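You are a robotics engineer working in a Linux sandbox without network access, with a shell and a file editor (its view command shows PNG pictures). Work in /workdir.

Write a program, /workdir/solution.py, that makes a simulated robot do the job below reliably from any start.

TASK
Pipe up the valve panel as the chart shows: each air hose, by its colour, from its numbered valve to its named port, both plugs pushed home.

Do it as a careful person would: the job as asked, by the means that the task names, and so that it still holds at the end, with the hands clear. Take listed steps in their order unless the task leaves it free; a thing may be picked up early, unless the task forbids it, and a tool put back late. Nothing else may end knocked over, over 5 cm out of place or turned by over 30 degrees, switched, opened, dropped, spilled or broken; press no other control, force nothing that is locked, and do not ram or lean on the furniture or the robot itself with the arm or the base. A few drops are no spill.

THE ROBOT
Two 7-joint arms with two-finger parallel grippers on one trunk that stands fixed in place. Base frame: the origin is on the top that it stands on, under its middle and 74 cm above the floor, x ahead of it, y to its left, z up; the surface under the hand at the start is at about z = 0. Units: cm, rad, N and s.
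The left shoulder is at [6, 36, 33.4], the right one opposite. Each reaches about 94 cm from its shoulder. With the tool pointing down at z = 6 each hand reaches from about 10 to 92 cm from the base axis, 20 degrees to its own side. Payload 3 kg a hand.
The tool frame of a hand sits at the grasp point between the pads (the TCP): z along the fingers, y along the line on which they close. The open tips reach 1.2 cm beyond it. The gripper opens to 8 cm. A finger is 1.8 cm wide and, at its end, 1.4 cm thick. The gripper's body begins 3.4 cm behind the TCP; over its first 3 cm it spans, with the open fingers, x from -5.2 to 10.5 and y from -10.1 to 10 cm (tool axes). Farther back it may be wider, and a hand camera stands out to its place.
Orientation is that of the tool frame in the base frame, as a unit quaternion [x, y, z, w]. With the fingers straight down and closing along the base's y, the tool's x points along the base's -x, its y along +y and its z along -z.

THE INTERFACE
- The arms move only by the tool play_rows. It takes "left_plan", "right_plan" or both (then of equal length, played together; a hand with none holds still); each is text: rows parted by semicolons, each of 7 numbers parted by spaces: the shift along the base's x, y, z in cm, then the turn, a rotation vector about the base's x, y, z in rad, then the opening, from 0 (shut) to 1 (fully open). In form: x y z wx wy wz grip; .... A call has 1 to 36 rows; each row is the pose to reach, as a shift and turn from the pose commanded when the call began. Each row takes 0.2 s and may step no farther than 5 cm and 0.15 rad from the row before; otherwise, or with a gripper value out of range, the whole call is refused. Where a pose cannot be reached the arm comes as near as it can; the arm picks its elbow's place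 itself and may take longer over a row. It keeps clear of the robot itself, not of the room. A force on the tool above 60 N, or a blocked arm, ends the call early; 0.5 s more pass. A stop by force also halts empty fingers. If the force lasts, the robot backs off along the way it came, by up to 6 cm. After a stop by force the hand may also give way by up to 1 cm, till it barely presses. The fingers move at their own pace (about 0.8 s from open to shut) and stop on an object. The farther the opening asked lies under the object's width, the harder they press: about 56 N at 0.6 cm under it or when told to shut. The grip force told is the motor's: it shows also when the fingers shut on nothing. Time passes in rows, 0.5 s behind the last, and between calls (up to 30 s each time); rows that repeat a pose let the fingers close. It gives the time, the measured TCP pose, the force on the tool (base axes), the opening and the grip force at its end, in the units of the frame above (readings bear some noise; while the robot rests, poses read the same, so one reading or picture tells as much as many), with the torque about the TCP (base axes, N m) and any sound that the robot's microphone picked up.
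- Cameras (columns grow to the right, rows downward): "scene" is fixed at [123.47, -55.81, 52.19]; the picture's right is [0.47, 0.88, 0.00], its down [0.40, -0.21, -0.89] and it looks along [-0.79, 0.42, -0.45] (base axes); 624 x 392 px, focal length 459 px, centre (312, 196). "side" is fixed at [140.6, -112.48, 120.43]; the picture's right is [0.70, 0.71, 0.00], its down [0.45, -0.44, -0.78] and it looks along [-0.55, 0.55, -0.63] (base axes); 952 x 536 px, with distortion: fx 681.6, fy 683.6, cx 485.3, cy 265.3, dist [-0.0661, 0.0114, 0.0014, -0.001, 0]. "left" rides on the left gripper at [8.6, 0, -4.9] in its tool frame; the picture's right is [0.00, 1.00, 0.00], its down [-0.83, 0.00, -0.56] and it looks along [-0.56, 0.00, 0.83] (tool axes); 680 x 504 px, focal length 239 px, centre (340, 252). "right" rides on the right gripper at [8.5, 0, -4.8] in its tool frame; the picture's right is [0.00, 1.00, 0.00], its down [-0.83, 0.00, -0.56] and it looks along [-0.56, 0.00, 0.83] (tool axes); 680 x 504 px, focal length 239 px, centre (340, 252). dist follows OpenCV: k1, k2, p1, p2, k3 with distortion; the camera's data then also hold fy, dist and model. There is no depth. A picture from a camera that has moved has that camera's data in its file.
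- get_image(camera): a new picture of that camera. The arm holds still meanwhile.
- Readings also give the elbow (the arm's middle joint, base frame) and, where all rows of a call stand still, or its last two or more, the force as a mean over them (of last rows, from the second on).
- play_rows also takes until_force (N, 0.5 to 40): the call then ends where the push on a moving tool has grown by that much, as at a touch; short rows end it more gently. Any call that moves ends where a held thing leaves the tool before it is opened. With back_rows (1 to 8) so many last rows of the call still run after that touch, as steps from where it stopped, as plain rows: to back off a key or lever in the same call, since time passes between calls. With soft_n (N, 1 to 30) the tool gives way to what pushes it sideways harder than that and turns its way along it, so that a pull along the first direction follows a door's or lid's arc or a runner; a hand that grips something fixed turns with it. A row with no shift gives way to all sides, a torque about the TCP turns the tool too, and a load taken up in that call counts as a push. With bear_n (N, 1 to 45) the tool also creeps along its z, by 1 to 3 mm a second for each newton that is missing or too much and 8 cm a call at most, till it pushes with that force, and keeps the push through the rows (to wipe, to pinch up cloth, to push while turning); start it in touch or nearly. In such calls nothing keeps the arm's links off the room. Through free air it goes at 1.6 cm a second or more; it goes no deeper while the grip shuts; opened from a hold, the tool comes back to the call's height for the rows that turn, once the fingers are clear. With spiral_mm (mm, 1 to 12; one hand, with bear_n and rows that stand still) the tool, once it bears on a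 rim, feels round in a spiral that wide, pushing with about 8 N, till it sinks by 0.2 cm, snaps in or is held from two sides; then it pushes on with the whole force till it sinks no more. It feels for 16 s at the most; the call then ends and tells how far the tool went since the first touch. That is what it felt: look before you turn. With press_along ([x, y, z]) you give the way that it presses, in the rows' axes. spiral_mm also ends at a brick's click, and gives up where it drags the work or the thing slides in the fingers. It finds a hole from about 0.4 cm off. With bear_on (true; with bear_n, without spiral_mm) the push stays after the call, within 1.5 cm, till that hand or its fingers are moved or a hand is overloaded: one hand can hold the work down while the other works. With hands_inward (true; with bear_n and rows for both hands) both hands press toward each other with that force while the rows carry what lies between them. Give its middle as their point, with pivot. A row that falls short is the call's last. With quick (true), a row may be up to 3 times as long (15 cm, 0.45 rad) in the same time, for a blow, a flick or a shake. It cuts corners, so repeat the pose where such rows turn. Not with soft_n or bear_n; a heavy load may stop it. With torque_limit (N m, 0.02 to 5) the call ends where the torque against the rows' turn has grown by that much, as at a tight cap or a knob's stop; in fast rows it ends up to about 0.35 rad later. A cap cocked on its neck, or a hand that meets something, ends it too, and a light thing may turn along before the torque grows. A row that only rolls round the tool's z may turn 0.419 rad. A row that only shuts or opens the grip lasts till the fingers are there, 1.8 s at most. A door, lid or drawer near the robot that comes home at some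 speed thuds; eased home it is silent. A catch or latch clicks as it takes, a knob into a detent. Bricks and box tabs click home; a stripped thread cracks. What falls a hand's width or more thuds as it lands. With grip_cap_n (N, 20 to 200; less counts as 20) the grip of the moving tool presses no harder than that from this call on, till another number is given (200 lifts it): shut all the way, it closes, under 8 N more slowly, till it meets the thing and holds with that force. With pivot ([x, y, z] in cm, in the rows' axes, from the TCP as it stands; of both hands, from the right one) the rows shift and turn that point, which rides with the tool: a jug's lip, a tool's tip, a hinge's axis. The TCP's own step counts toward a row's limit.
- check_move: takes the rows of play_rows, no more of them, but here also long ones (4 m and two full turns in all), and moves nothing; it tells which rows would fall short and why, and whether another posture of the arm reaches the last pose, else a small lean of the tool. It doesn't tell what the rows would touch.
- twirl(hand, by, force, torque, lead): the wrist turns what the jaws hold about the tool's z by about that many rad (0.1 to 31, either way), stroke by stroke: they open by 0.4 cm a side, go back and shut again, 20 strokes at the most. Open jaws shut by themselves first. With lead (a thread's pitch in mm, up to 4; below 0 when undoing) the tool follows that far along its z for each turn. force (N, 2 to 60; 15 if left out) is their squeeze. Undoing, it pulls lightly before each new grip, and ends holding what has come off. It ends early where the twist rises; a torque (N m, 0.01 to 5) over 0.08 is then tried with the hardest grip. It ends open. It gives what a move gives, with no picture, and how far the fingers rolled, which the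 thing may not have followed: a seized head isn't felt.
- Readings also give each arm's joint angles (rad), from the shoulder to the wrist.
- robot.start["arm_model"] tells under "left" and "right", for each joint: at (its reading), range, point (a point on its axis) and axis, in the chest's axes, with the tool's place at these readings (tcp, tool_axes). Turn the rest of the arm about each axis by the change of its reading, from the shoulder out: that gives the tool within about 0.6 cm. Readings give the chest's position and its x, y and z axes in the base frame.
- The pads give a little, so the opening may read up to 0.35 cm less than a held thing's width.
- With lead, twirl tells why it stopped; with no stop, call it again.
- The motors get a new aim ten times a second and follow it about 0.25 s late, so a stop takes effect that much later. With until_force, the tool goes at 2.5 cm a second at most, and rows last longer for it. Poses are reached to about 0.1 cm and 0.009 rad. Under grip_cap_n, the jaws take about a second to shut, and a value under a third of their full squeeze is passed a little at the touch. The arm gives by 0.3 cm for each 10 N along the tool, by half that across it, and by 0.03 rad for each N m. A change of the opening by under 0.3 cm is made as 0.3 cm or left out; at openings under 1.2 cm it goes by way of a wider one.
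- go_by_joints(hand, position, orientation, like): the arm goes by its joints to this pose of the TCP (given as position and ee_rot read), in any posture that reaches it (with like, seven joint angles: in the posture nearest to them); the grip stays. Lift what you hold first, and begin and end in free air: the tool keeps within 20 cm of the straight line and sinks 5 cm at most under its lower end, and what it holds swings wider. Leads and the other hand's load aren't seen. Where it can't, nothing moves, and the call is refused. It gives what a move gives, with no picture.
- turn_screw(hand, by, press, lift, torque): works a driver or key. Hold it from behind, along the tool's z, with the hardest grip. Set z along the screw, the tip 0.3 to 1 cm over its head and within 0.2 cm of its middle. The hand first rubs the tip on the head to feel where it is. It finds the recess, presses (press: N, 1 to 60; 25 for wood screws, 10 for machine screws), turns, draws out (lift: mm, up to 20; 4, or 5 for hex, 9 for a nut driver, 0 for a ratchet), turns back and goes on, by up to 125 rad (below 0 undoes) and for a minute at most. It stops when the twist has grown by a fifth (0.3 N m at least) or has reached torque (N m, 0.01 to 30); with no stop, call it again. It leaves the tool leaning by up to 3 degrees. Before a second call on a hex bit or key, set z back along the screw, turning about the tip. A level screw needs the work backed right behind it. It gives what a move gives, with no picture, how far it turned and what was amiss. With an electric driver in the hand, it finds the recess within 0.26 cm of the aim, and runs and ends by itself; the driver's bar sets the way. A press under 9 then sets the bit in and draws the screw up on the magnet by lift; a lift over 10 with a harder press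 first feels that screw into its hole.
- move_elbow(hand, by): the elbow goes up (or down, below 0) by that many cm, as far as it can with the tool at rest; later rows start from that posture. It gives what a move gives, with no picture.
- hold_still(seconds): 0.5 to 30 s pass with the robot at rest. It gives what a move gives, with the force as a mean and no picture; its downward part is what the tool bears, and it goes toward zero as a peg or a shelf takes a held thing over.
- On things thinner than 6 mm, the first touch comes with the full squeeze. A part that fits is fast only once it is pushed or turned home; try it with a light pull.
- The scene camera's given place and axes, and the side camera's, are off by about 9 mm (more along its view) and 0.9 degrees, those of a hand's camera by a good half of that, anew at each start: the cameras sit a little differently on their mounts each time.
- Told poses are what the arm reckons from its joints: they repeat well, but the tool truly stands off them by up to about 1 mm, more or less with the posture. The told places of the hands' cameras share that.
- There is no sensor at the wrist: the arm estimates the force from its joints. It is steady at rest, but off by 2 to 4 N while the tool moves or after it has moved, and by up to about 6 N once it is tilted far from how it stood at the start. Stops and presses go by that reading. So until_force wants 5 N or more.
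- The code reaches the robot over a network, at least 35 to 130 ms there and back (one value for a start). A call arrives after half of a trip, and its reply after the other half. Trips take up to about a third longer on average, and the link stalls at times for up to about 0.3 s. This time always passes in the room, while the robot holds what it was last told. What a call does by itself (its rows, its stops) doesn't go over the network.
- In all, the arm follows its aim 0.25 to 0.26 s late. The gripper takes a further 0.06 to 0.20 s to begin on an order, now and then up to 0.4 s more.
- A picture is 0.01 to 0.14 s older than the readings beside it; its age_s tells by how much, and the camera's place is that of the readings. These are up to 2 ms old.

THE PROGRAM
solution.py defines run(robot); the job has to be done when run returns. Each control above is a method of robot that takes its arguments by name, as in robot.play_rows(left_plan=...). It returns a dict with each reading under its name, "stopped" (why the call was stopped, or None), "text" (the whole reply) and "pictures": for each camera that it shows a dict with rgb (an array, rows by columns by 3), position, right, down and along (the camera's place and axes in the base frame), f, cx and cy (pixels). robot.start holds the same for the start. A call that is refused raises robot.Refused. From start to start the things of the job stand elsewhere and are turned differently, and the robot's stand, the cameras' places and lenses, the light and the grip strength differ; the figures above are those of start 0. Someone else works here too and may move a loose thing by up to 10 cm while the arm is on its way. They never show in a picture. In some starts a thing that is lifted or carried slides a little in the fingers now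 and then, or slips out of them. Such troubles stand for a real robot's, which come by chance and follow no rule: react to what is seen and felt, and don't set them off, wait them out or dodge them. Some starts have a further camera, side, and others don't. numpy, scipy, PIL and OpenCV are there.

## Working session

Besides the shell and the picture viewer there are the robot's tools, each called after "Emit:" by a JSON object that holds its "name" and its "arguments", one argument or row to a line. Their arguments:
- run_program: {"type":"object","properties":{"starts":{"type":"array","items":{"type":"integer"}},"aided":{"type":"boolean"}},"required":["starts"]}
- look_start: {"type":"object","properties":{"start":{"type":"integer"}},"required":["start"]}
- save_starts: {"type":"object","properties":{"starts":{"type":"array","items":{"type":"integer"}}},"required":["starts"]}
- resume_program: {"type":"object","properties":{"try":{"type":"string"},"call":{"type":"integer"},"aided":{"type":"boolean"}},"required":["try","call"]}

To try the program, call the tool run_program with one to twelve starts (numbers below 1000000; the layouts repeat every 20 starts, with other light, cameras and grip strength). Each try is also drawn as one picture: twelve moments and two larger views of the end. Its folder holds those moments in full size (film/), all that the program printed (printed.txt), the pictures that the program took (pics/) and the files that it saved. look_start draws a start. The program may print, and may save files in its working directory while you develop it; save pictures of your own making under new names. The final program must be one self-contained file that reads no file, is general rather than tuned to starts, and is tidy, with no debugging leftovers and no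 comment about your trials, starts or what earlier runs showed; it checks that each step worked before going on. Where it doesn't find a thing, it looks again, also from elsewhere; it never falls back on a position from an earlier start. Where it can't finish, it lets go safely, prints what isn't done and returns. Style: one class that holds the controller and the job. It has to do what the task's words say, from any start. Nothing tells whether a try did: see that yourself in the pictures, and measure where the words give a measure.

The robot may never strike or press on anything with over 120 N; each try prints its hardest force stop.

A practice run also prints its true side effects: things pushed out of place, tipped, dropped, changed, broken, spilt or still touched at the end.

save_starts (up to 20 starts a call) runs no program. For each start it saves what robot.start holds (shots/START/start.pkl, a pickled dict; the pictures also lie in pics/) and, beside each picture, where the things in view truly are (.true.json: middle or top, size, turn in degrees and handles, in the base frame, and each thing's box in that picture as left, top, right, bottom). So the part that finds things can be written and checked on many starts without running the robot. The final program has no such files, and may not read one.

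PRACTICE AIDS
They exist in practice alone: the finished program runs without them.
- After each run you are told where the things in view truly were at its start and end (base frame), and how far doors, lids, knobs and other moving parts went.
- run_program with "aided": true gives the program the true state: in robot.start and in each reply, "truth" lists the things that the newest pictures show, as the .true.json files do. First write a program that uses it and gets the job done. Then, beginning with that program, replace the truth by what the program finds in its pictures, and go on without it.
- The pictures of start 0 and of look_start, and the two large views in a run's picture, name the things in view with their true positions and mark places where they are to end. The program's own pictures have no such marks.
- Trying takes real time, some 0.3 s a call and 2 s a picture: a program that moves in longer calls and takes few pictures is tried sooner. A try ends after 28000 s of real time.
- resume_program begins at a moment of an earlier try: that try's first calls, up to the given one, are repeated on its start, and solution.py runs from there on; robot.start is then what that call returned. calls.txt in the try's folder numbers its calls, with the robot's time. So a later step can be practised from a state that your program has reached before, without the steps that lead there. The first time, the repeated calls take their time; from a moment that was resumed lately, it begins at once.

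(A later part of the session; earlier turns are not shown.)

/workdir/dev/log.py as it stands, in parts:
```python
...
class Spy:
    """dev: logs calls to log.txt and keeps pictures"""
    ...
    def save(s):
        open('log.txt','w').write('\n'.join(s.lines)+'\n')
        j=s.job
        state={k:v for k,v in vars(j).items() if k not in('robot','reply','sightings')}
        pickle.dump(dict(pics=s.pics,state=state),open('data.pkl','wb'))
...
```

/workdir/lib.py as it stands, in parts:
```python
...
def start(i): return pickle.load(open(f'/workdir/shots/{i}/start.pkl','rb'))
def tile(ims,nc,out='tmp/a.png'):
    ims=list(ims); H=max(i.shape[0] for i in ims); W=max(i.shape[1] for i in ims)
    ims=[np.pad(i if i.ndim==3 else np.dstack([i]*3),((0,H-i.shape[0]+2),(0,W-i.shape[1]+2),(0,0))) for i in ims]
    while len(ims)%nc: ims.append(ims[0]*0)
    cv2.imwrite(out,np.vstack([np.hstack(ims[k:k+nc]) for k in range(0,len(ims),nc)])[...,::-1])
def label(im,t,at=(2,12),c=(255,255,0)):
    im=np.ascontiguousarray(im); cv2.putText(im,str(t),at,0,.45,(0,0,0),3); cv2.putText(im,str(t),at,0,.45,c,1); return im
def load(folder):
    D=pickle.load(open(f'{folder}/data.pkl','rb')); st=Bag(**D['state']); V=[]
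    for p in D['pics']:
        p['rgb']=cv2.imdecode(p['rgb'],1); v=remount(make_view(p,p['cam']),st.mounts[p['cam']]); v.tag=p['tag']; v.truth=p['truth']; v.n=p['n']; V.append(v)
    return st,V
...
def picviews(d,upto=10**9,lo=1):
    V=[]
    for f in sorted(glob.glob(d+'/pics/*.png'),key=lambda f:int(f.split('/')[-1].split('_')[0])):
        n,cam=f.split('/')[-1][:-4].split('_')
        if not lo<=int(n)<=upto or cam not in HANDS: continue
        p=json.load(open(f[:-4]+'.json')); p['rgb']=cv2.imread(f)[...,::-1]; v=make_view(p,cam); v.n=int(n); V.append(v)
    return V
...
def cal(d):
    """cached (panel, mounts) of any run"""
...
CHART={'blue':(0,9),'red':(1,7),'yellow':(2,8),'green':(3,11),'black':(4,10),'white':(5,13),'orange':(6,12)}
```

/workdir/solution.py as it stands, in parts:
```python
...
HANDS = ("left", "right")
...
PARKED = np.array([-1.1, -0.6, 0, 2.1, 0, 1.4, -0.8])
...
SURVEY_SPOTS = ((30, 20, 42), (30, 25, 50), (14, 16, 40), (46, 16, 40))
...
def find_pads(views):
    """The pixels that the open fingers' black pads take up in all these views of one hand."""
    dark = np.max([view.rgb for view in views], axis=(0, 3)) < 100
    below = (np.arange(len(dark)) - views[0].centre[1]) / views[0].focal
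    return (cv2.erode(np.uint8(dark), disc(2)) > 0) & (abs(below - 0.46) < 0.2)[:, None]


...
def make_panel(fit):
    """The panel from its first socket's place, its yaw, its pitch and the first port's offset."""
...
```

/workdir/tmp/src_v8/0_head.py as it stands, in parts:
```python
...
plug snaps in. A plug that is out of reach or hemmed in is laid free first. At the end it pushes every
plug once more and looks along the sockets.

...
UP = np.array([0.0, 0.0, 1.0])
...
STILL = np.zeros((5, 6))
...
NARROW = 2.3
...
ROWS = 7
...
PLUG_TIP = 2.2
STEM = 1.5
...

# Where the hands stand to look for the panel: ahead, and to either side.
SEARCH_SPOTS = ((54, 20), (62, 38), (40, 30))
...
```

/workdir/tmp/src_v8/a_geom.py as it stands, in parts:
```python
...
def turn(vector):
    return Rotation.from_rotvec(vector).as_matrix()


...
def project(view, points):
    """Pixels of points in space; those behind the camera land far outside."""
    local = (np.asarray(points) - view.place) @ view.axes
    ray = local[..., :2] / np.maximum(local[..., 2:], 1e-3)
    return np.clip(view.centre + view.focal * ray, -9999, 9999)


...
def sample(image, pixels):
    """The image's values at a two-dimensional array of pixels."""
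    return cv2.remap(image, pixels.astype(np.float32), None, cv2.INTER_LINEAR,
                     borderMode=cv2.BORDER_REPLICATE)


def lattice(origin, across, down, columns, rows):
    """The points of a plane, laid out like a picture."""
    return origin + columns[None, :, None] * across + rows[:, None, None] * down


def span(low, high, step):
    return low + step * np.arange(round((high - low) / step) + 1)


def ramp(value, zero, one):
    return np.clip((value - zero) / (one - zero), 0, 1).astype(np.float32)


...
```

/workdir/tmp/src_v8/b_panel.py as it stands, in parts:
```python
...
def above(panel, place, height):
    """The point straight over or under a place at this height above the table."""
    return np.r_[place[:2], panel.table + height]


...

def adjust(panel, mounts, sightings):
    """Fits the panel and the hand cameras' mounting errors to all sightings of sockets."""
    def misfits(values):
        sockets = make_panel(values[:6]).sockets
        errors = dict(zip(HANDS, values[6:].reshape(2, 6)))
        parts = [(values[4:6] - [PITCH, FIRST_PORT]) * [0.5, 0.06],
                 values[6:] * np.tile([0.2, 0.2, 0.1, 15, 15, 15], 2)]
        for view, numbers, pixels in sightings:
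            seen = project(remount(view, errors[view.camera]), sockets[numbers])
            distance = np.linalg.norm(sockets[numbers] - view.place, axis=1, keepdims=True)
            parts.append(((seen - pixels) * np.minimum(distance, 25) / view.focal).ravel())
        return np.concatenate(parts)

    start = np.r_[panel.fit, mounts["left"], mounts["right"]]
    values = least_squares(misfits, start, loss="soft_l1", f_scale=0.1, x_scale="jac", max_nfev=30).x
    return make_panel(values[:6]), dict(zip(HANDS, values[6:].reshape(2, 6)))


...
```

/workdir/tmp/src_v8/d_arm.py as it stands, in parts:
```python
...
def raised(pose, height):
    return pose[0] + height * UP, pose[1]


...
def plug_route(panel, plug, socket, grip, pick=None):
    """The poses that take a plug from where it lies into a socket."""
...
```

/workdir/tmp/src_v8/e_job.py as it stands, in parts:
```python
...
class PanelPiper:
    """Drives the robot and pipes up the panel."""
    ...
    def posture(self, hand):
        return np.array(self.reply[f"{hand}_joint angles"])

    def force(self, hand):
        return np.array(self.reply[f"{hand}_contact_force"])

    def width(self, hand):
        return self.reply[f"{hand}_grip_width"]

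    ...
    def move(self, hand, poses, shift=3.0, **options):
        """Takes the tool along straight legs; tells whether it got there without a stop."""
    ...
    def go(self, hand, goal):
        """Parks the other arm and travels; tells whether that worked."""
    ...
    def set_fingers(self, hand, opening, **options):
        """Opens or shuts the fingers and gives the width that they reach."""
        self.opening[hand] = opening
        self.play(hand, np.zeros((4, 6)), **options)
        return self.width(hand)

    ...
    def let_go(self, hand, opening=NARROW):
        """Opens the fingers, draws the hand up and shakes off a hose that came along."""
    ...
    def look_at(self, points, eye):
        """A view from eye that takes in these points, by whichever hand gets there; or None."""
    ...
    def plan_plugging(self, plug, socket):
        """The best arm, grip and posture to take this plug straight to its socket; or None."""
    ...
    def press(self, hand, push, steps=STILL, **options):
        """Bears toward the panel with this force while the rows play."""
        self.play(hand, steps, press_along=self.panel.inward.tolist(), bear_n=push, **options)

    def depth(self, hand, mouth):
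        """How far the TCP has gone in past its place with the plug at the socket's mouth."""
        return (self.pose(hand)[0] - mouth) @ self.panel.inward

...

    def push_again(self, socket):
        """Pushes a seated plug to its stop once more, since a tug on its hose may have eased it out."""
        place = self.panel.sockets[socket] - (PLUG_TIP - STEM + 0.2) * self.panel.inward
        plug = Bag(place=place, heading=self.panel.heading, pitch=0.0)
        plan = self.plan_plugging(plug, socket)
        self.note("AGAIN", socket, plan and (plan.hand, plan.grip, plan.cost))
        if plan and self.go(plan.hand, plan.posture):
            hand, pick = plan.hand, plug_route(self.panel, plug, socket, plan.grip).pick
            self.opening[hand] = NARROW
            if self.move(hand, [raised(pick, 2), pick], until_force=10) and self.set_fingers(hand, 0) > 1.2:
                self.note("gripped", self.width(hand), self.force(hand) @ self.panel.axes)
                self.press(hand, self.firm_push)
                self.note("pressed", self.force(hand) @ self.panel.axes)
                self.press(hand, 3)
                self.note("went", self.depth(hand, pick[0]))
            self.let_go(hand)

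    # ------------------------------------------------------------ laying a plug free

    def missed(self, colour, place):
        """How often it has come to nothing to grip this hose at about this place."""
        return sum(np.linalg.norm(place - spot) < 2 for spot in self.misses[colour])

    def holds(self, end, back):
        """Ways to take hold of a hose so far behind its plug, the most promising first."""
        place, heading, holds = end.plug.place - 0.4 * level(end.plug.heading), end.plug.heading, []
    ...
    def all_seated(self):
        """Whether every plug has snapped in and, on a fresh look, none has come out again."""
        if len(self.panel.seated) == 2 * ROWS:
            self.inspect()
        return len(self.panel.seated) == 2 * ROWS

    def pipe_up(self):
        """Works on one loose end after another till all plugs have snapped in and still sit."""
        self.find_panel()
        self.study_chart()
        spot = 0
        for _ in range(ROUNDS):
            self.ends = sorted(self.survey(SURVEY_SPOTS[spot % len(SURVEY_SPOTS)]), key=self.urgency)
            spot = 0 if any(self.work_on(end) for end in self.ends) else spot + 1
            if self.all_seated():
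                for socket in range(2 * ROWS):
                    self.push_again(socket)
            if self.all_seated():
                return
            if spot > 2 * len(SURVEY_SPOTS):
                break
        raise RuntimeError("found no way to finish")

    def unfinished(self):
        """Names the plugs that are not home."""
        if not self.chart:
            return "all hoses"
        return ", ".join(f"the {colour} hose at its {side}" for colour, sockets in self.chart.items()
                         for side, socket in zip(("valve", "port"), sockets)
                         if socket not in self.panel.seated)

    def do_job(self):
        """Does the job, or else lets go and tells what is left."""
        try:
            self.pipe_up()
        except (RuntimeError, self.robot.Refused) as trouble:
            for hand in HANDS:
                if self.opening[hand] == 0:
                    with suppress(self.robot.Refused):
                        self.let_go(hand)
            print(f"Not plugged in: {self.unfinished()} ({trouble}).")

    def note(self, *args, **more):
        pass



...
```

```bash
cd /workdir && export OMP_NUM_THREADS=1
python3 - <<'E'
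p='src/b_panel.py'; s=open(p).read()
s=s.replace('''def adjust(panel, mounts, sightings):''','''def plug_reach(view, panel, socket):
    """How far the shoulders of the plug in a socket stand out from the face, in a view from above."""
    def colours(aside, near, far):
        points = lattice(socket, panel.along, -panel.inward, aside, span(near, far, 0.05))
        return np.float32(sample(view.rgb, project(view, points)))

    ground, likeness = np.median(colours(span(-2, 2, 0.1), 3, 5), axis=(0, 1)), 0
    for flank in (span(-0.65, -0.4, 0.05), span(0.4, 0.65, 0.05)):
        body = np.median(colours(flank, 1.7, 2.3), axis=(0, 1)) - ground
        likeness += ramp((colours(flank, 2.3, 4.5) - ground) @ body, 0, body @ body + 1).mean(1) / 2
    return 2.3 + 0.05 * np.cumsum(likeness - 0.6).argmax()


def adjust(panel, mounts, sightings):''')
open(p,'w').write(s)

p='src/e_job.py'; s=open(p).read()
old=s[s.index('    def push_again(self, socket):'):s.index('    # ------------------------------------------------------------ laying a plug free')]
new='''    def push_again(self, socket, back):
        """Grips a seated plug, or its hose, so far behind the usual place and pushes it to its stop."""
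        place = self.panel.sockets[socket] - (PLUG_TIP - STEM + back) * self.panel.inward
        plug = Bag(place=place, heading=self.panel.heading, pitch=0.0)
        plan = self.plan_plugging(plug, socket)
        self.note("AGAIN", socket, back, plan and (plan.hand, plan.grip, plan.cost))
        if plan and self.go(plan.hand, plan.posture):
            hand, pick = plan.hand, plug_route(self.panel, plug, socket, plan.grip).pick
            self.opening[hand] = NARROW
            if self.move(hand, [raised(pick, 2), pick], until_force=10) and self.set_fingers(hand, 0) > 0.2:
                self.note("gripped", self.width(hand), self.force(hand) @ self.panel.axes)
                self.press(hand, self.firm_push)
                self.note("pressed", self.force(hand) @ self.panel.axes)
                self.press(hand, 3)
                self.note("went", self.depth(hand, pick[0]))
            self.let_go(hand)

    def stands_out(self, socket):
        """Whether a look from above fails to show the plug in this socket at its stop."""
        place = self.panel.sockets[socket]
        back = place - (2 * PLUG_TIP - STEM) * self.panel.inward
        view = self.look_at([place, 2 * back - place], above(self.panel, back, 22))
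        self.note("REACH", socket, view and plug_reach(view, self.panel, place))
        return view is None or plug_reach(view, self.panel, place) > 3.12

    def drive_home(self):
        """Pushes all plugs once more, since a tug on a hose may have eased one out.

        Those that still stand out are pushed again with other grips. Gives the ones that stay out.
        """
        sockets = range(2 * ROWS)
        for back in REGRIPS:
            for socket in sockets:
                self.push_again(socket, back)
            sockets = [socket for socket in sockets if self.stands_out(socket)]
        return sockets

'''
s=s.replace(old,new); open(p,'w').write(s)
p='src/0_head.py'; s=open(p).read()
s=s.replace('''# Where the hands stand to look for the panel''','''# How far behind the usual place the fingers take hold, time after time, to push a seated plug again.
REGRIPS = (0.2, 0.9, 3.1, 0.9, 3.1)

# Where the hands stand to look for the panel''')
open(p,'w').write(s)
E
grep -n "def plug_route" -A28 src/d_arm.py; sed -n 738,748p runs/034_start151/calls.txt
```

```text
192:def plug_route(panel, plug, socket, grip, pick=None):
193-    """The poses that take a plug from where it lies into a socket."""
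194-    lean, camera_ahead, roll = grip
195-    lean += np.clip(plug.pitch, -0.3, 0.15)
196-    axis = np.cos(plug.pitch) * level(plug.heading) + np.sin(plug.pitch) * UP
197-    if pick is None:
198-        place = plug.place - GRIP_BACK * axis
199-        tool = tool_axes(plug.heading, lean, camera_ahead)
200-        pick = raised(standing(panel, place, tool), max(place[2] - panel.table - PLUG_RADIUS, 0))
201-    tool = turn(roll * panel.inward) @ tool_axes(panel.heading, lean - plug.pitch, camera_ahead)
202-    tip = (plug.place + PLUG_TIP * axis - pick[0]) @ pick[1] * [1, 0, 1]
203-    mouth = panel.sockets[socket] - tool @ tip
204-    carry = [raised(pick, 2), (pick[0] + 8 * UP - 2 * level(plug.heading), pick[1]),
205-             (mouth - 4 * panel.inward + 5 * UP, tool),
206-             (mouth - 1.3 * panel.inward + 3 * UP, tool), (mouth - 1.2 * panel.inward, tool)]
207-    seat = (mouth + STEM * panel.inward, tool)
208-    leave = (seat[0] + 9 * UP - 2 * panel.inward, tool)
209-    return Bag(pick=pick, carry=carry, mouth=(mouth, tool),
210-               poses=[hovering(pick), raised(pick, 2), pick, *carry, seat, leave])
211-
212-
213-
214-def shift_route(hold, option):
215-    """The poses that take a hose from a hold to where it is laid down."""
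216-    pick = hold.pose
217-    lay_down = (np.r_[(hold.place + option.step)[:2], pick[0][2]],
218-                turn((option.swing - hold.skew) * UP) @ pick[1])
219-    carry = [raised(pick, 2), raised(pick, 5), raised(lay_down, 6)]
220-    return Bag(pick=pick, carry=carry, lay_down=lay_down,
738 1663.9 s play_rows
739 1666.5 s play_rows
740 1666.6 s get_image
741 1668.9 s go_by_joints
742 1670.0 s go_by_joints
743 1670.1 s get_image
744 1673.6 s go_by_joints
745 1673.7 s get_image
746 1676.2 s go_by_joints
747 1678.4 s go_by_joints
748 1679.2 s play_rows
```

Emit:
{"name": "save_starts", "arguments": {
  "starts": [151]
}}

```text
shots/151: start.pkl, pics/000_scene.true.json, pics/000_right.true.json, pics/000_left.true.json, pics/000_side.true.json
```

```bash
cd /workdir && export OMP_NUM_THREADS=1 && python3 - <<'E'
p='src/e_job.py'; s=open(p).read()
old=s[s.index('            if self.all_seated():\n                for socket'):s.index('    def unfinished')]
new='''            if self.all_seated():
                stuck = self.drive_home()
                if self.all_seated():
                    self.panel.seated -= set(stuck)
                    break
            if spot > 2 * len(SURVEY_SPOTS):
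                break
        if len(self.panel.seated) < 2 * ROWS:
            raise RuntimeError("found no way to finish")

'''
s=s.replace(old,new).replace('Not plugged in:','Not pushed home:'); open(p,'w').write(s)
E
cat > dev/mkresume.py <<'E'
"""mkresume.py FOLDER 'unseated set' 'statement' : builds a dev solution.py for resume_program"""
exec(open('lib.py').read())
import base64,zlib,subprocess
d,loose,what=sys.argv[1:4]; i=int(d.split('start')[-1]); P,m=cal(d); st=start(i); V=picviews(d,110)
k=next(k for k in range(2,99) if V[k].place[2]>=28)
pads={h:find_pads([v for v in V[2:k] if v.camera==h]).tolist() for h in HANDS}
pic={k:(np.asarray(v).tolist() if k!='rgb' else None) for k,v in st['pictures']['left'].items()}
blob=json.dumps(dict(fit=P.fit.tolist(),mounts={h:m[h].tolist() for h in m},arm=st['arm_model'],chest=list(st['chest position']),pic=pic,pads=pads),default=lambda x:np.asarray(x).tolist())
open('dev/resume.py','w').write(f'''wrap=lambda a:(a+np.pi)%(2*np.pi)-np.pi
CAP=3800
import json,zlib,base64
S=json.loads(zlib.decompress(base64.b64decode({base64.b64encode(zlib.compress(blob.encode(),9))!r})))
def run(robot):
    spy=Spy(robot); spy.start={{**robot.start,**robot.hold_still(seconds=.5),'arm_model':S['arm'],'chest position':S['chest'],'pictures':{{'left':{{**S['pic'],'rgb':np.zeros((504,680,3),np.uint8)}}}}}}
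    j=spy.job=PanelPiper(spy); j.panel=make_panel(np.array(S['fit'])); j.mounts={{h:np.array(v) for h,v in S['mounts'].items()}}
    j.panel.seated=set(range(14))-set({loose}); j.chart={CHART}; j.firm_push=41
    j.hands=sorted(HANDS,key=lambda h:-abs(j.posture(h)-PARKED).max())
    j.socket_views=[Bag(camera=h,centre=j.frame.centre,rgb=np.dstack([np.uint8(~np.array(S['pads'][h]))*255]*3)) for h in HANDS]
    try:
        print({what})
    except TimeoutError: pass
    finally:
        print('seated',len(j.panel.seated)); spy.save()
''')
subprocess.run(['./build.sh','dev/resume.py'])
E
python3 dev/mkresume.py runs/034_start151 '[]' "[(j.push_again(5,b),j.stands_out(5),j.inspect()) for b in (3.1,3.1,0.9,0.2,3.1)]"
cat > tmp/y3.py <<'E'
exec(open('lib.py').read())
# is there a vantage over every socket in every layout?
for d in sorted(glob.glob('runs/03[24]_*')):
    if d.endswith('032_start147'): continue
    P,m=cal(d); i=int(d.split('start')[-1]); j=PanelPiper(Bag(start=dict(start(i%20)))); j.panel=P; j.hands=['left','right']; out=[]
    def go(hand,q):
        out.append('%s%.1f'%(hand[0],abs(q-j.posture(hand)).max())); j.reply[hand+'_joint angles']=q; j.hands.sort(key=lambda n:n!=hand); return True
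    j.go=go; j.snap=lambda h:j.frame; t=time.time()
    for s in range(14):
        n=len(out); j.stands_out(s)
        if len(out)==n: out.append('NONE')
    print(i,*out,'%.1f'%(time.time()-t))
E
python3 tmp/y3.py
```

```text
140 l0.5 l0.1 l0.1 l0.1 l0.1 l0.1 l0.2 l0.2 l0.3 l0.3 l0.3 l0.7 l2.9 l0.3 2.1
141 l0.8 l0.2 l0.1 l0.1 l0.1 l0.1 l0.1 l0.3 l0.1 l0.2 l0.2 l0.2 l0.3 l2.9 2.1
142 l0.4 l0.2 l0.1 l0.1 l0.2 l0.1 l0.2 l0.2 l0.1 l0.1 l0.1 l0.1 l0.2 l0.2 2.0
143 l0.4 l0.1 l0.1 l0.1 l0.1 l0.1 l0.1 l0.2 l0.1 l0.1 l0.2 l0.2 l0.3 l0.3 2.1
144 r1.3 r0.3 r0.2 r0.2 r0.2 r0.1 r0.1 r0.2 r0.1 r0.1 r0.1 r0.2 r0.1 r0.1 2.4
145 l0.5 l0.1 l0.1 l0.1 l0.1 l0.1 l0.1 l0.2 l0.3 l0.2 l0.3 l0.3 l2.7 l0.3 2.4
146 l0.5 l0.1 l0.1 l0.1 l0.1 l0.1 l0.2 l0.2 l0.2 l0.3 l0.2 l0.3 l2.8 l0.2 2.2
148 l0.5 l0.2 l0.1 l0.1 l0.1 l0.1 l0.1 l0.2 l0.1 l0.1 l0.1 l0.2 l0.2 l0.2 2.3
149 l0.6 l0.1 l0.1 l0.1 l0.1 l0.1 l0.2 l0.3 l0.2 l0.2 l0.2 l0.3 l2.6 l0.2 2.2
147 l1.1 l0.1 l0.1 l0.1 l0.1 l0.1 l0.2 l0.4 l0.2 l0.3 l0.4 r0.4 r0.1 r0.1 2.4
150 l0.5 l0.1 l0.1 l0.1 l0.1 l0.1 l0.1 l0.1 l0.1 l0.1 l0.1 l0.1 l0.1 l0.1 2.4
151 l0.6 l0.1 l0.1 l0.1 l0.1 l0.1 l0.1 l0.3 l0.2 l0.3 l0.3 l2.6 l0.5 r1.5 2.3
152 l0.5 l0.1 l0.1 l0.2 l0.1 l0.1 l0.1 l0.2 l0.1 l0.2 l0.2 l0.2 l0.3 l0.3 2.3
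153 l1.1 l0.1 l0.1 l0.1 l0.1 l0.2 l0.1 l0.3 l0.2 l0.3 l0.3 l0.3 l2.7 l0.2 2.1
154 l0.9 l0.1 l0.1 l0.1 l0.1 l0.1 l0.1 l0.4 l0.2 l0.3 l2.9 l0.5 r1.2 r0.1 2.3
155 l0.6 l0.1 l0.1 l0.1 l0.1 l0.1 l0.1 l0.2 l0.2 l0.3 l0.2 l0.3 l2.6 l0.5 2.1
156 l0.6 l0.2 l0.1 l0.1 l0.1 l0.1 l0.1 l0.3 l0.1 l0.2 l0.2 l0.2 l0.4 l2.7 2.0
157 l0.7 l0.1 l0.1 l0.1 l0.2 l0.1 l0.1 l0.4 l0.2 l0.3 l0.3 l2.8 l0.2 r0.8 2.2
158 l0.5 l0.1 l0.1 l0.1 l0.1 l0.1 l0.1 l0.2 l0.1 l0.1 l0.1 l0.1 l0.1 l0.2 2.2
159 l0.6 l0.1 l0.1 l0.1 l0.1 l0.1 l0.2 l0.2 l0.3 l0.3 l0.3 l0.6 l2.9 l0.3 2.0
167 l1.1 l0.1 l0.1 l0.1 l0.1 l0.1 l0.2 l0.4 l0.2 l0.3 l0.4 r0.4 r0.1 r0.1 2.4
```

Emit:
{"name": "resume_program", "arguments": {
  "try": "034_start151",
  "call": 745
}}

```text
start 151: the program crashed; ended at 1698 s after 11 calls; force stops 0; side effects: none; picture: runs/036_start151/film.png
truly, at the start (base frame, cm): blue air hose middle [36.0, -10.4, -0.4]; blue hose plug middle [8.2, -11.5, -0.2], turned -50.0 degrees; blue hose plug middle [65.6, -16.5, -0.2], turned 8.0 degrees; red air hose middle [46.6, -27.5, -0.5]; red hose plug middle [15.7, -26.3, -0.2], turned 26.0 degrees; red hose plug middle [76.3, -36.3, -0.2], turned -157.0 degrees; yellow air hose middle [41.7, -3.8, -0.5]; yellow hose plug middle [12.4, 7.6, -0.2], turned 177.0 degrees; yellow hose plug middle [71.9, -9.1, -0.2], turned -96.0 degrees; green air hose middle [50.3, -21.0, -0.5]; green hose plug middle [20.0, -13.5, -0.2], turned -143.0 degrees; green hose plug middle [81.1, -22.8, -0.2], turned -135.0 degrees; black air hose middle [51.4, -10.5, -0.5]; black hose plug middle [22.3, 1.2, -0.2], turned -95.0 degrees; black hose plug middle [81.1, -20.5, -0.2], turned 56.0 degrees; white air hose middle [44.4, -23.2, -0.3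]
truly, at the end (base frame, cm): blue air hose middle [41.1, -12.0, 0.9]; blue hose plug middle [22.8, 5.2, 3.1], turned 61.0 degrees; blue hose plug middle [64.2, -5.0, 3.1], turned -24.0 degrees; red air hose middle [40.7, -14.0, 1.1]; red hose plug middle [26.9, 4.2, 3.1], turned -114.0 degrees; red hose plug middle [56.1, -3.0, 3.1], turned -122.0 degrees; yellow air hose middle [46.3, -7.7, 2.3]; yellow hose plug middle [31.0, 3.1, 3.1], turned 157.0 degrees; yellow hose plug middle [60.1, -4.0, 3.1], turned 155.0 degrees; green air hose middle [50.0, -15.0, 2.5]; green hose plug middle [35.1, 2.2, 3.1], turned -14.0 degrees; green hose plug middle [72.4, -7.0, 3.1], turned -29.0 degrees; black air hose middle [52.2, -17.0, 0.7]; black hose plug middle [39.2, 1.2, 3.1], turned -6.0 degrees; black hose plug middle [68.3, -6.1, 3.1], turned 179.0 degrees; white air hose middle [56.7, -17.0, 1.4]
seated 14
Traceback (most recent call last):
  File "solution.py", line 1700, in run
    print([(j.push_again(5,b),j.stands_out(5),j.inspect()) for b in (3.1,3.1,0.9,0.2,3.1)])
            ~~~~~~~~~~~~^^^^^
  File "solution.py", line 1362, in push_again
    self.let_go(hand)
    ~~~~~~~~~~~^^^^^^
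  File "solution.py", line 1020, in let_go
    side = self.snagged_side(hand)
  File "solution.py", line 1054, in snagged_side
    pads = find_pads([view for view in self.socket_views if view.camera == hand])
  File "solution.py", line 137, in find_pads
    below = (np.arange(len(dark)) - views[0].centre[1]) / views[0].focal
                                                          ^^^^^^^^^^^^^^
AttributeError: 'types.SimpleNamespace' object has no attribute 'focal'
```

```bash
cd /workdir && export OMP_NUM_THREADS=1 && cat runs/036_start151/log.txt | cut -c1-230; sed -i 's/Bag(camera=h,centre/Bag(camera=h,focal=j.frame.focal,centre/' dev/mkresume.py && python3 dev/mkresume.py runs/034_start151 '[]' "[(j.push_again(5,b),j.stands_out(5),j.inspect()) for b in (3.1,3.1,0.9,0.2,3.1)]"
```

```text
# 0 AGAIN 5 3.10 (left (0.32 True 0) 0.90)
1 1677.6 go_b l [51.98, -8.54, 13.58] F [0.4, 0.6, -1.1] w 7.94 q [ 0.2   0.78  0.75  1.63 -0.67  1.21  0.3 ] dq 0.01   
2 1679.3 go_b l [41.77, -5.79, 12.93] F [0.9, 0.5, -1.0] w 7.94 q [ 0.07  0.64  0.93  2.01 -0.83  1.14 -0.35] dq 0.03   
3 1683.6 play l [42.3, -3.59, 3.88] F [0.0, 1.5, -0.7] w 2.27 q [ 0.14  0.77  0.78  2.02 -0.98  1.01 -0.26]  {'until_force': 10}  
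4 1685.4 play l [42.28, -3.68, 3.93] F [-0.1, -1.3, -0.3] w 0.46 q [ 0.14  0.77  0.78  2.02 -0.98  1.01 -0.26]    
#    4 gripped 0.46 [ 0.21 -1.29 -0.3 ]
5 1687.0 play l [42.3, -2.93, 4.34] F [-4.6, -40.4, -2.1] w 0.46 q [ 0.1   0.74  0.78  2.07 -0.98  0.96 -0.28]  {'bear_n': 41}  
#    5 pressed [  5.14 -40.34  -2.1 ]
6 1688.6 play l [42.44, -3.11, 4.05] F [-1.1, -3.5, 3.2] w 0.46 q [ 0.13  0.76  0.77  2.04 -0.97  1.   -0.27]  {'bear_n': 3}  
#    6 went 0.53
7 1691.0 play l [42.41, -3.11, 4.1] F [0.1, 1.3, -0.6] w 2.27 q [ 0.13  0.76  0.77  2.04 -0.97  1.   -0.27]    
8 1693.4 play l [42.34, -3.42, 8.33] F [0.2, 0.6, -1.7] w 2.27 q [ 0.09  0.67  0.83  2.05 -0.89  1.04 -0.31]  {'until_force': 14}  
9 1695.2 play l [42.34, -3.43, 8.31] F [0.1, 0.4, -1.8] w 7.99 q [ 0.09  0.67  0.83  2.05 -0.89  1.04 -0.31]    
10 1697.8 play l [42.03, -4.96, 13.17] F [-0.8, 2.0, -2.0] w 7.99 q [ 0.08  0.6   0.9   2.03 -0.8   1.12 -0.36]  {'until_force': 14}  
```

Emit:
{"name": "resume_program", "arguments": {
  "try": "034_start151",
  "call": 745
}}

```text
start 151: the program ran to its end; ended at 1819 s after 82 calls; force stops 0; side effects: none; picture: runs/037_start151/film.png
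truly, at the start (base frame, cm): blue air hose middle [36.0, -10.4, -0.4]; blue hose plug middle [8.2, -11.5, -0.2], turned -50.0 degrees; blue hose plug middle [65.6, -16.5, -0.2], turned 8.0 degrees; red air hose middle [46.6, -27.5, -0.5]; red hose plug middle [15.7, -26.3, -0.2], turned 26.0 degrees; red hose plug middle [76.3, -36.3, -0.2], turned -157.0 degrees; yellow air hose middle [41.7, -3.8, -0.5]; yellow hose plug middle [12.4, 7.6, -0.2], turned 177.0 degrees; yellow hose plug middle [71.9, -9.1, -0.2], turned -96.0 degrees; green air hose middle [50.3, -21.0, -0.5]; green hose plug middle [20.0, -13.5, -0.2], turned -143.0 degrees; green hose plug middle [81.1, -22.8, -0.2], turned -135.0 degrees; black air hose middle [51.4, -10.5, -0.5]; black hose plug middle [22.3, 1.2, -0.2], turned -95.0 degrees; black hose plug middle [81.1, -20.5, -0.2], turned 56.0 degrees; white air hose middle [44.4, -23.2, -0.3]
truly, at the end (base frame, cm): blue air hose middle [41.1, -12.0, 0.9]; blue hose plug middle [22.8, 5.2, 3.1], turned 64.0 degrees; blue hose plug middle [64.2, -5.0, 3.1], turned -24.0 degrees; red air hose middle [40.4, -14.0, 1.1]; red hose plug middle [26.9, 4.2, 3.1], turned -118.0 degrees; red hose plug middle [56.1, -3.0, 3.1], turned -122.0 degrees; yellow air hose middle [46.3, -7.7, 2.2]; yellow hose plug middle [31.0, 3.1, 3.1], turned 160.0 degrees; yellow hose plug middle [60.1, -4.0, 3.1], turned 156.0 degrees; green air hose middle [50.0, -15.0, 2.4]; green hose plug middle [35.1, 2.2, 3.1], turned -14.0 degrees; green hose plug middle [72.4, -7.0, 3.1], turned -29.0 degrees; black air hose middle [52.2, -17.0, 0.7]; black hose plug middle [39.1, 1.2, 3.1], turned -2.0 degrees; black hose plug middle [68.3, -6.1, 3.1], turned 179.0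 degrees; white air hose middle [56.6, -16.9, 1.4]
[(None, np.False_, None), (None, np.False_, None), (None, np.False_, None), (None, np.False_, None), (None, np.False_, None)]
seated 14
```

```bash
cd /workdir && export OMP_NUM_THREADS=1; grep -E "^#|heard|stop" runs/037_start151/log.txt | cut -c1-230; cat > tmp/y4.py <<'E'
exec(open('lib.py').read())
st,V=load(sys.argv[1]); P=st.panel; ims=[]
for v in V:
    s=P.sockets[int(sys.argv[2])]; c=project(v,s-1.5*P.inward)
    if not (0<c[0]<680 and 0<c[1]<504): continue
    r=int(6*v.focal/np.linalg.norm(s-v.place))
    if r<45: continue
    M=np.array([[120/r,0,120-c[0]*120/r],[0,120/r,120-c[1]*120/r]])
    ims.append(label(cv2.warpAffine(v.rgb,M,(240,240),flags=cv2.INTER_CUBIC),'%d %s'%(v.n,v.tag)))
print(len(ims)); tile(ims,6)
E
python3 tmp/y4.py runs/037_start151 5
```

```text
# 0 AGAIN 5 3.10 (left (0.32 True 0) 0.90)
#    4 gripped 0.46 [-0.54 -0.75  0.1 ]
#    5 pressed [  2.14 -33.55   2.3 ]
#    6 went 0.62
# 13 REACH 5 2.85
# 15 INSPECT True 14
# 17 INSPECT True 14
# 17 AGAIN 5 3.10 (left (0.32 True 0) 0.89)
#    21 gripped 0.49 [-0.4   1.65  0.2 ]
#    22 pressed [  4.25 -39.22  -5.8 ]
#    23 went 0.20
# 30 REACH 5 2.75
# 32 INSPECT True 14
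# 34 INSPECT True 14
# 34 AGAIN 5 0.90 (left (0.32 True 0) 0.90)
#    38 gripped 1.46 [-0.21 -4.17  3.6 ]
#    39 pressed [  7.04 -38.02  -0.7 ]
#    40 went 0.06
# 47 REACH 5 2.80
# 49 INSPECT True 14
# 51 INSPECT True 14
# 51 AGAIN 5 0.20 (left (0.32 True 0) 0.90)
54 1775.2 play l [42.84, -0.98, 4.47] F [-1.8, 0.3, 4.1] w 2.32 q [-0.07  0.85  0.95  2.08 -1.13  1.1  -0.22]  {'until_force': 10}  stopped in row 4 (left hand): the force on the tool changed by as much as was asked; the commanded
# 60 REACH 5 2.85
# 62 INSPECT True 14
# 64 INSPECT True 14
# 64 AGAIN 5 3.10 (left (0.32 True 0) 0.89)
#    68 gripped 0.49 [0.08 0.53 0.8 ]
#    69 pressed [  4.24 -39.63  -5.4 ]
#    70 went 0.16
# 77 REACH 5 2.80
# 79 INSPECT True 14
# 81 INSPECT True 14
15
```

View /workdir/tmp/a.png

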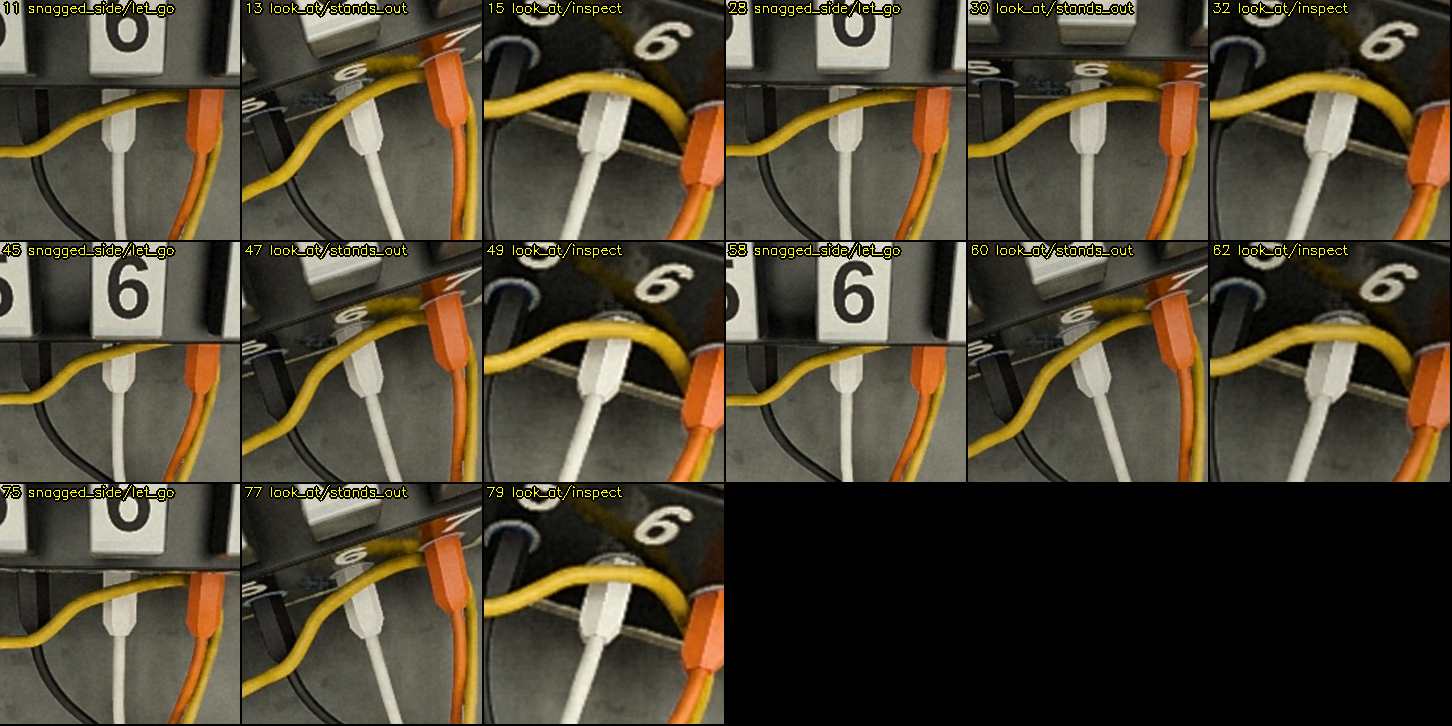

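```bash
cd /workdir && export OMP_NUM_THREADS=1 && python3 - <<'E'
p='src/e_job.py'; s=open(p).read()
old='''            self.opening[hand] = NARROW
            if self.move(hand, [raised(pick, 2), pick], until_force=10) and self.set_fingers(hand, 0) > 0.2:
'''
new='''            self.opening[hand], least = NARROW, 1.2 if back < PLUG_TIP else 0.2
            if self.move(hand, [raised(pick, 2), pick], until_force=10) and self.set_fingers(hand, 0) > least:
'''
assert old in s; s=s.replace(old,new); open(p,'w').write(s)
p='src/0_head.py'; s=open(p).read()
s=s.replace('REGRIPS = (0.2, 0.9, 3.1, 0.9, 3.1)','REGRIPS = (0.2, 3.1, 0.9, 3.1)')
s=s.replace('''plug once more and looks along the sockets.''','''plug once more, measures how far each stands out and looks along the sockets.''')
open(p,'w').write(s)
E
python3 dev/mkresume.py runs/034_start151 '[]' "j.stands_out(5),j.drive_home(),j.all_seated()"
```

```text
(no output)
```

Emit:
{"name": "resume_program", "arguments": {
  "try": "034_start151",
  "call": 745
}}

```text
start 151: the program ran to its end; ended at 2059 s after 224 calls; force stops 0; side effects: none; picture: runs/038_start151/film.png
truly, at the start (base frame, cm): blue air hose middle [36.0, -10.4, -0.4]; blue hose plug middle [8.2, -11.5, -0.2], turned -50.0 degrees; blue hose plug middle [65.6, -16.5, -0.2], turned 8.0 degrees; red air hose middle [46.6, -27.5, -0.5]; red hose plug middle [15.7, -26.3, -0.2], turned 26.0 degrees; red hose plug middle [76.3, -36.3, -0.2], turned -157.0 degrees; yellow air hose middle [41.7, -3.8, -0.5]; yellow hose plug middle [12.4, 7.6, -0.2], turned 177.0 degrees; yellow hose plug middle [71.9, -9.1, -0.2], turned -96.0 degrees; green air hose middle [50.3, -21.0, -0.5]; green hose plug middle [20.0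, -13.5, -0.2], turned -143.0 degrees; green hose plug middle [81.1, -22.8, -0.2], turned -135.0 degrees; black air hose middle [51.4, -10.5, -0.5]; black hose plug middle [22.3, 1.2, -0.2], turned -95.0 degrees; black hose plug middle [81.1, -20.5, -0.2], turned 56.0 degrees; white air hose middle [44.4, -23.2, -0.3]
truly, at the end (base frame, cm): blue air hose middle [41.0, -12.0, 0.9]; blue hose plug middle [22.8, 5.2, 3.1], turned 3.0 degrees; blue hose plug middle [64.2, -5.0, 3.1], turned -22.0 degrees; red air hose middle [40.6, -14.0, 1.1]; red hose plug middle [26.9, 4.2, 3.1], turned -71.0 degrees; red hose plug middle [56.1, -3.0, 3.1], turned -167.0 degrees; yellow air hose middle [46.3, -7.7, 2.2]; yellow hose plug middle [31.0, 3.2, 3.1], turned 160.0 degrees; yellow hose plug middle [60.1, -4.0, 3.1], turned 158.0 degrees; green air hose middle [50.0, -15.0, 2.5]; green hose plug middle [35.1, 2.2, 3.1], turned -14.0 degrees; green hose plug middle [72.4, -7.0, 3.1], turned -32.0 degrees; black air hose middle [52.2, -16.9, 0.7]; black hose plug middle [39.1, 1.2, 3.1], turned -7.0 degrees; black hose plug middle [68.3, -6.0, 3.1], turned -177.0 degrees; white air hose middle [56.8, -17.0, 1.4]
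True [] True
seated 14
```

```bash
cd /workdir && export OMP_NUM_THREADS=1; grep -E "REACH|AGAIN|went|heard|stop|REFUSED" runs/038_start151/log.txt | cut -c1-60 | tr '\n' ';'; cat > tmp/y5.py <<'E'
exec(open('lib.py').read())
st,V=load(sys.argv[1]); P=st.panel; ims=[]
for v in V:
    if 'stands_out' not in v.tag: continue
    s=np.argmin(abs((P.sockets-v.place)@P.along))
    im=sample(v.rgb,project(v,lattice(P.sockets[s],P.along,-P.inward,span(-2.5,2.5,.03),span(-1,5.4,.03))))
    im[round(3.9/.03),[*range(0,40),*range(126,166)]]=(255,0,255)
    ims.append(label(im,'%d s%d %.2f'%(v.n,s,plug_reach(v,P,P.sockets[s]))))
tile(ims,8)
E
python3 tmp/y5.py runs/038_start151
```

```text
# 3 REACH 5 3.25;# 3 AGAIN 0 0.20 (left (0.32 True 0) 0.94);#    9 went 0.08;# 14 AGAIN 1 0.20 (left (0.32 True 0) 0.54);#    20 went 0.07;# 25 AGAIN 2 0.20 (left (0.32 True 0) 0.53);#    31 went 0.05;# 36 AGAIN 3 0.20 (left (0.32 True 0) 0.53);#    42 went -0.00;# 47 AGAIN 4 0.20 (left (0.32 True 0) 0.53);#    53 went -0.27;# 58 AGAIN 5 0.20 (left (0.32 True 0) 0.53);61 1789.1 play l [42.96, -0.92, 4.85] F [-1.0, 0.7, 3.4] w 2;# 65 AGAIN 6 0.20 (left (0.32 True 0) 0.53);#    71 went 0.08;# 76 AGAIN 7 0.20 (left (0.32 True 0) 0.61);#    82 went 0.06;# 87 AGAIN 8 0.20 (left (0.32 True 0) 0.54);#    92 went 0.07;# 97 AGAIN 9 0.20 (left (0.32 True 0) 0.60);#    102 went -0.03;# 107 AGAIN 10 0.20 (right (0.32 True 0) 1.51);#    116 went 0.21;# 121 AGAIN 11 0.20 (right (0.32 True 0) 0.54);#    126 went -0.01;# 131 AGAIN 12 0.20 (right (0.32 True 0) 0.61);#    136 went 0.06;# 141 AGAIN 13 0.20 (right (0.32 True 0) 0.73);#    146 went 0.06;# 154 REACH 0 2.85;# 156 REACH 1 2.85;# 158 REACH 2 2.85;# 160 REACH 3 2.95;# 162 REACH 4 2.95;# 164 REACH 5 3.40;# 166 REACH 6 2.85;# 168 REACH 7 2.85;# 170 REACH 8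 2.85;# 172 REACH 9 2.90;# 174 REACH 10 2.90;# 176 REACH 11 2.85;# 178 REACH 12 2.85;# 181 REACH 13 2.85;# 181 AGAIN 5 3.10 (right (0.32 True 0) 0.86);#    187 went 0.04;# 194 REACH 5 3.30;# 194 AGAIN 5 0.90 (right (0.32 True 0) 0.54);#    199 went 0.42;# 206 REACH 5 3.25;# 206 AGAIN 5 3.10 (right (0.32 True 0) 0.53);#    211 went 0.48;# 218 REACH 5 2.75;
```

View /workdir/tmp/a.png

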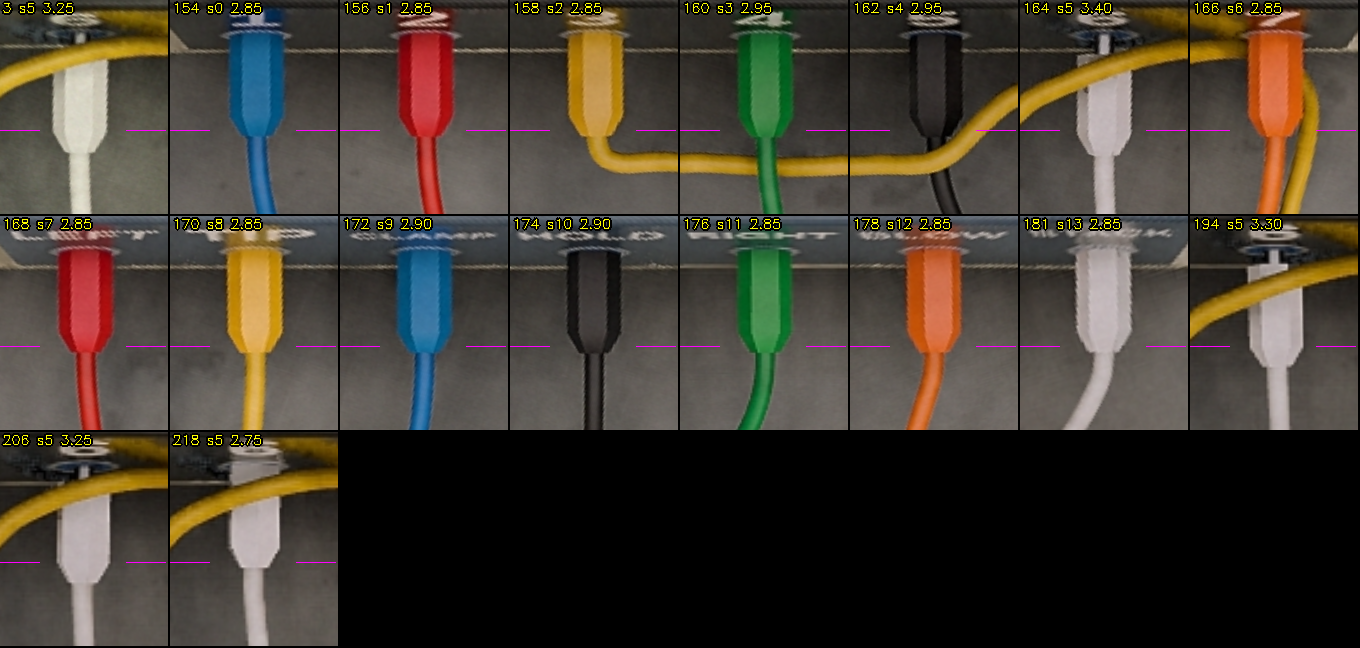

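```bash
cd /workdir && awk '($1+0>=182 && $1+0<=214) || ($1=="#" && $2>=181)' runs/038_start151/log.txt | sed 's/q \[[^]]*\]//' | cut -c1-170
```

```text
# 181 REACH 13 2.85
# 181 AGAIN 5 3.10 (right (0.32 True 0) 0.86)
182 1990.0 go_b r [60.37, -2.32, 17.65] F [1.2, -0.3, 0.3] w 7.99  dq 0.00   
183 1991.7 go_b r [41.74, -5.81, 12.97] F [1.0, 0.0, -0.8] w 7.99  dq 0.02   
184 1996.0 play r [42.36, -3.63, 3.86] F [1.0, 0.2, -1.4] w 2.32   {'until_force': 10}  
185 1997.8 play r [42.36, -3.72, 3.9] F [-1.1, -2.2, 0.5] w 0.46     
#    185 gripped 0.46 [-0.55 -2.4   0.5 ]
186 1999.4 play r [42.65, -3.61, 3.85] F [-12.7, -36.6, 3.5] w 0.46   {'bear_n': 41}  
#    186 pressed [ -3.63 -38.57   3.5 ]
187 2001.0 play r [42.43, -3.61, 3.92] F [-0.8, -3.2, 3.1] w 0.46   {'bear_n': 3}  
#    187 went 0.04
188 2003.2 play r [42.44, -3.63, 3.96] F [-0.6, 0.1, 1.1] w 2.27     
189 2005.6 play r [42.22, -3.94, 8.27] F [0.8, 0.9, -0.9] w 2.27   {'until_force': 14}  
190 2007.8 play r [42.23, -3.95, 8.29] F [-0.3, 0.4, -0.8] w 7.99     
191 2010.4 play r [42.0, -5.43, 13.12] F [1.4, -1.0, 0.4] w 7.99   {'until_force': 14}  
192 pic 29 right snagged_side/let_go
193 2011.7 go_b r [41.19, -8.0, 13.44] F [1.2, -0.1, -1.3] w 7.99  dq 0.03   
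194 pic 30 right look_at/stands_out
# 194 REACH 5 3.30
# 194 AGAIN 5 0.90 (right (0.32 True 0) 0.54)
195 2012.9 go_b r [42.35, -3.63, 12.89] F [0.5, -1.1, 0.8] w 7.99  dq 0.03   
196 2017.2 play r [42.73, -1.48, 4.06] F [-3.0, -1.6, 5.8] w 2.32   {'until_force': 10}  
197 2019.0 play r [42.62, -1.62, 4.17] F [-9.5, -3.9, 8.5] w 1.54     
#    197 gripped 1.54 [-8.3  -6.05  8.5 ]
198 2020.5 play r [42.9, -1.02, 4.15] F [-17.7, -30.5, 10.8] w 1.57   {'bear_n': 41}  
#    198 pressed [ -9.94 -33.83  10.8 ]
199 2022.1 play r [42.8, -1.04, 4.22] F [-3.5, -3.4, 10.1] w 1.54   {'bear_n': 3}  
#    199 went 0.42
200 2024.5 play r [42.76, -1.09, 4.34] F [1.3, -1.5, 0.4] w 2.46     
201 2026.9 play r [42.82, -1.46, 8.37] F [1.3, -0.7, 0.3] w 2.46   {'until_force': 14}  
202 2028.9 play r [42.81, -1.45, 8.36] F [1.3, -0.8, 0.3] w 7.99     
203 2031.5 play r [42.37, -2.99, 13.14] F [0.4, 0.1, 0.3] w 7.99   {'until_force': 14}  
204 pic 31 right snagged_side/let_go
205 2032.8 go_b r [41.2, -8.04, 13.5] F [1.2, -0.4, 0.4] w 7.99  dq 0.03   
206 pic 32 right look_at/stands_out
# 206 REACH 5 3.25
# 206 AGAIN 5 3.10 (right (0.32 True 0) 0.53)
207 2033.9 go_b r [41.83, -5.84, 12.95] F [0.6, -0.5, 0.0] w 7.99  dq 0.03   
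208 2038.3 play r [42.21, -3.59, 3.9] F [0.4, -0.4, 0.0] w 2.27   {'until_force': 10}  
209 2040.1 play r [42.22, -3.63, 3.9] F [0.3, -2.1, -0.6] w 0.46     
#    209 gripped 0.46 [ 0.79 -1.97 -0.6 ]
210 2041.7 play r [42.65, -3.12, 3.9] F [-13.4, -36.8, 3.8] w 0.49   {'bear_n': 41}  
#    210 pressed [ -4.27 -38.93   3.8 ]
211 2043.2 play r [42.41, -3.15, 3.93] F [1.6, -3.5, 1.9] w 0.46   {'bear_n': 3}  
#    211 went 0.48
212 2044.8 play r [42.36, -3.11, 3.9] F [-0.3, -0.9, -0.2] w 2.27     
213 2047.2 play r [42.28, -3.56, 8.33] F [0.7, -1.2, 0.2] w 2.27   {'until_force': 14}  
214 2049.2 play r [42.28, -3.55, 8.31] F [0.7, -1.3, 0.2] w 7.99     
# 218 REACH 5 2.75
# 220 INSPECT True 14
# 223 INSPECT True 14
```

```bash
cd /workdir && export OMP_NUM_THREADS=1 && python3 - <<'E'
p='src/e_job.py'; s=open(p).read()
old=s[s.index('    def push_again(self, socket, back):'):s.index('    def stands_out(')]
new='''    def push_again(self, socket, back, sway):
        """Grips a seated plug, or its hose, so far behind the usual place and pushes it to its stop."""
        place = self.panel.sockets[socket] - (PLUG_TIP - STEM + back) * self.panel.inward
        plug = Bag(place=place, heading=self.panel.heading, pitch=0.0)
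        plan = self.plan_plugging(plug, socket)
        self.note("AGAIN", socket, back, plan and (plan.hand, plan.grip, plan.cost))
        if plan and self.go(plan.hand, plan.posture):
            hand, pick = plan.hand, plug_route(self.panel, plug, socket, plan.grip).pick
            self.opening[hand], least = NARROW, 1.2 if back < PLUG_TIP else 0.2
            if self.move(hand, [raised(pick, 2), pick], until_force=10) and self.set_fingers(hand, 0) > least:
                self.note("gripped", self.width(hand), self.force(hand) @ self.panel.axes)
                circle = [np.r_[sway * turn(angle * self.panel.inward) @ UP, 0, 0, 0]
                          for angle in span(0, 9, 0.5) if sway]
                self.press(hand, self.firm_push, [*circle, *STILL])
                self.note("pressed", self.force(hand) @ self.panel.axes)
                self.press(hand, 3)
                self.note("went", self.depth(hand, pick[0]))
            self.let_go(hand)

'''
s=s.replace(old,new)
s=s.replace('''        for back in REGRIPS:
            for socket in sockets:
                self.push_again(socket, back)''','''        for back, sway in REGRIPS:
            for socket in sockets:
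                self.push_again(socket, back, sway)''')
open(p,'w').write(s)
p='src/0_head.py'; s=open(p).read()
s=s.replace('''# How far behind the usual place the fingers take hold, time after time, to push a seated plug again.
REGRIPS = (0.2, 3.1, 0.9, 3.1)''','''# How a seated plug is pushed again: how far behind the usual place the hand grips, and how far it sways.
REGRIPS = ((0.2, 0), (3.1, 0.25), (3.1, 0.35), (0.9, 0.15), (3.1, 0.35))''')
open(p,'w').write(s)
E
python3 dev/mkresume.py runs/034_start151 '[]' "setattr(j,'hands',['right']),[(j.push_again(5,*b),bool(j.stands_out(5))) for b in REGRIPS]"
```

```text
(no output)
```

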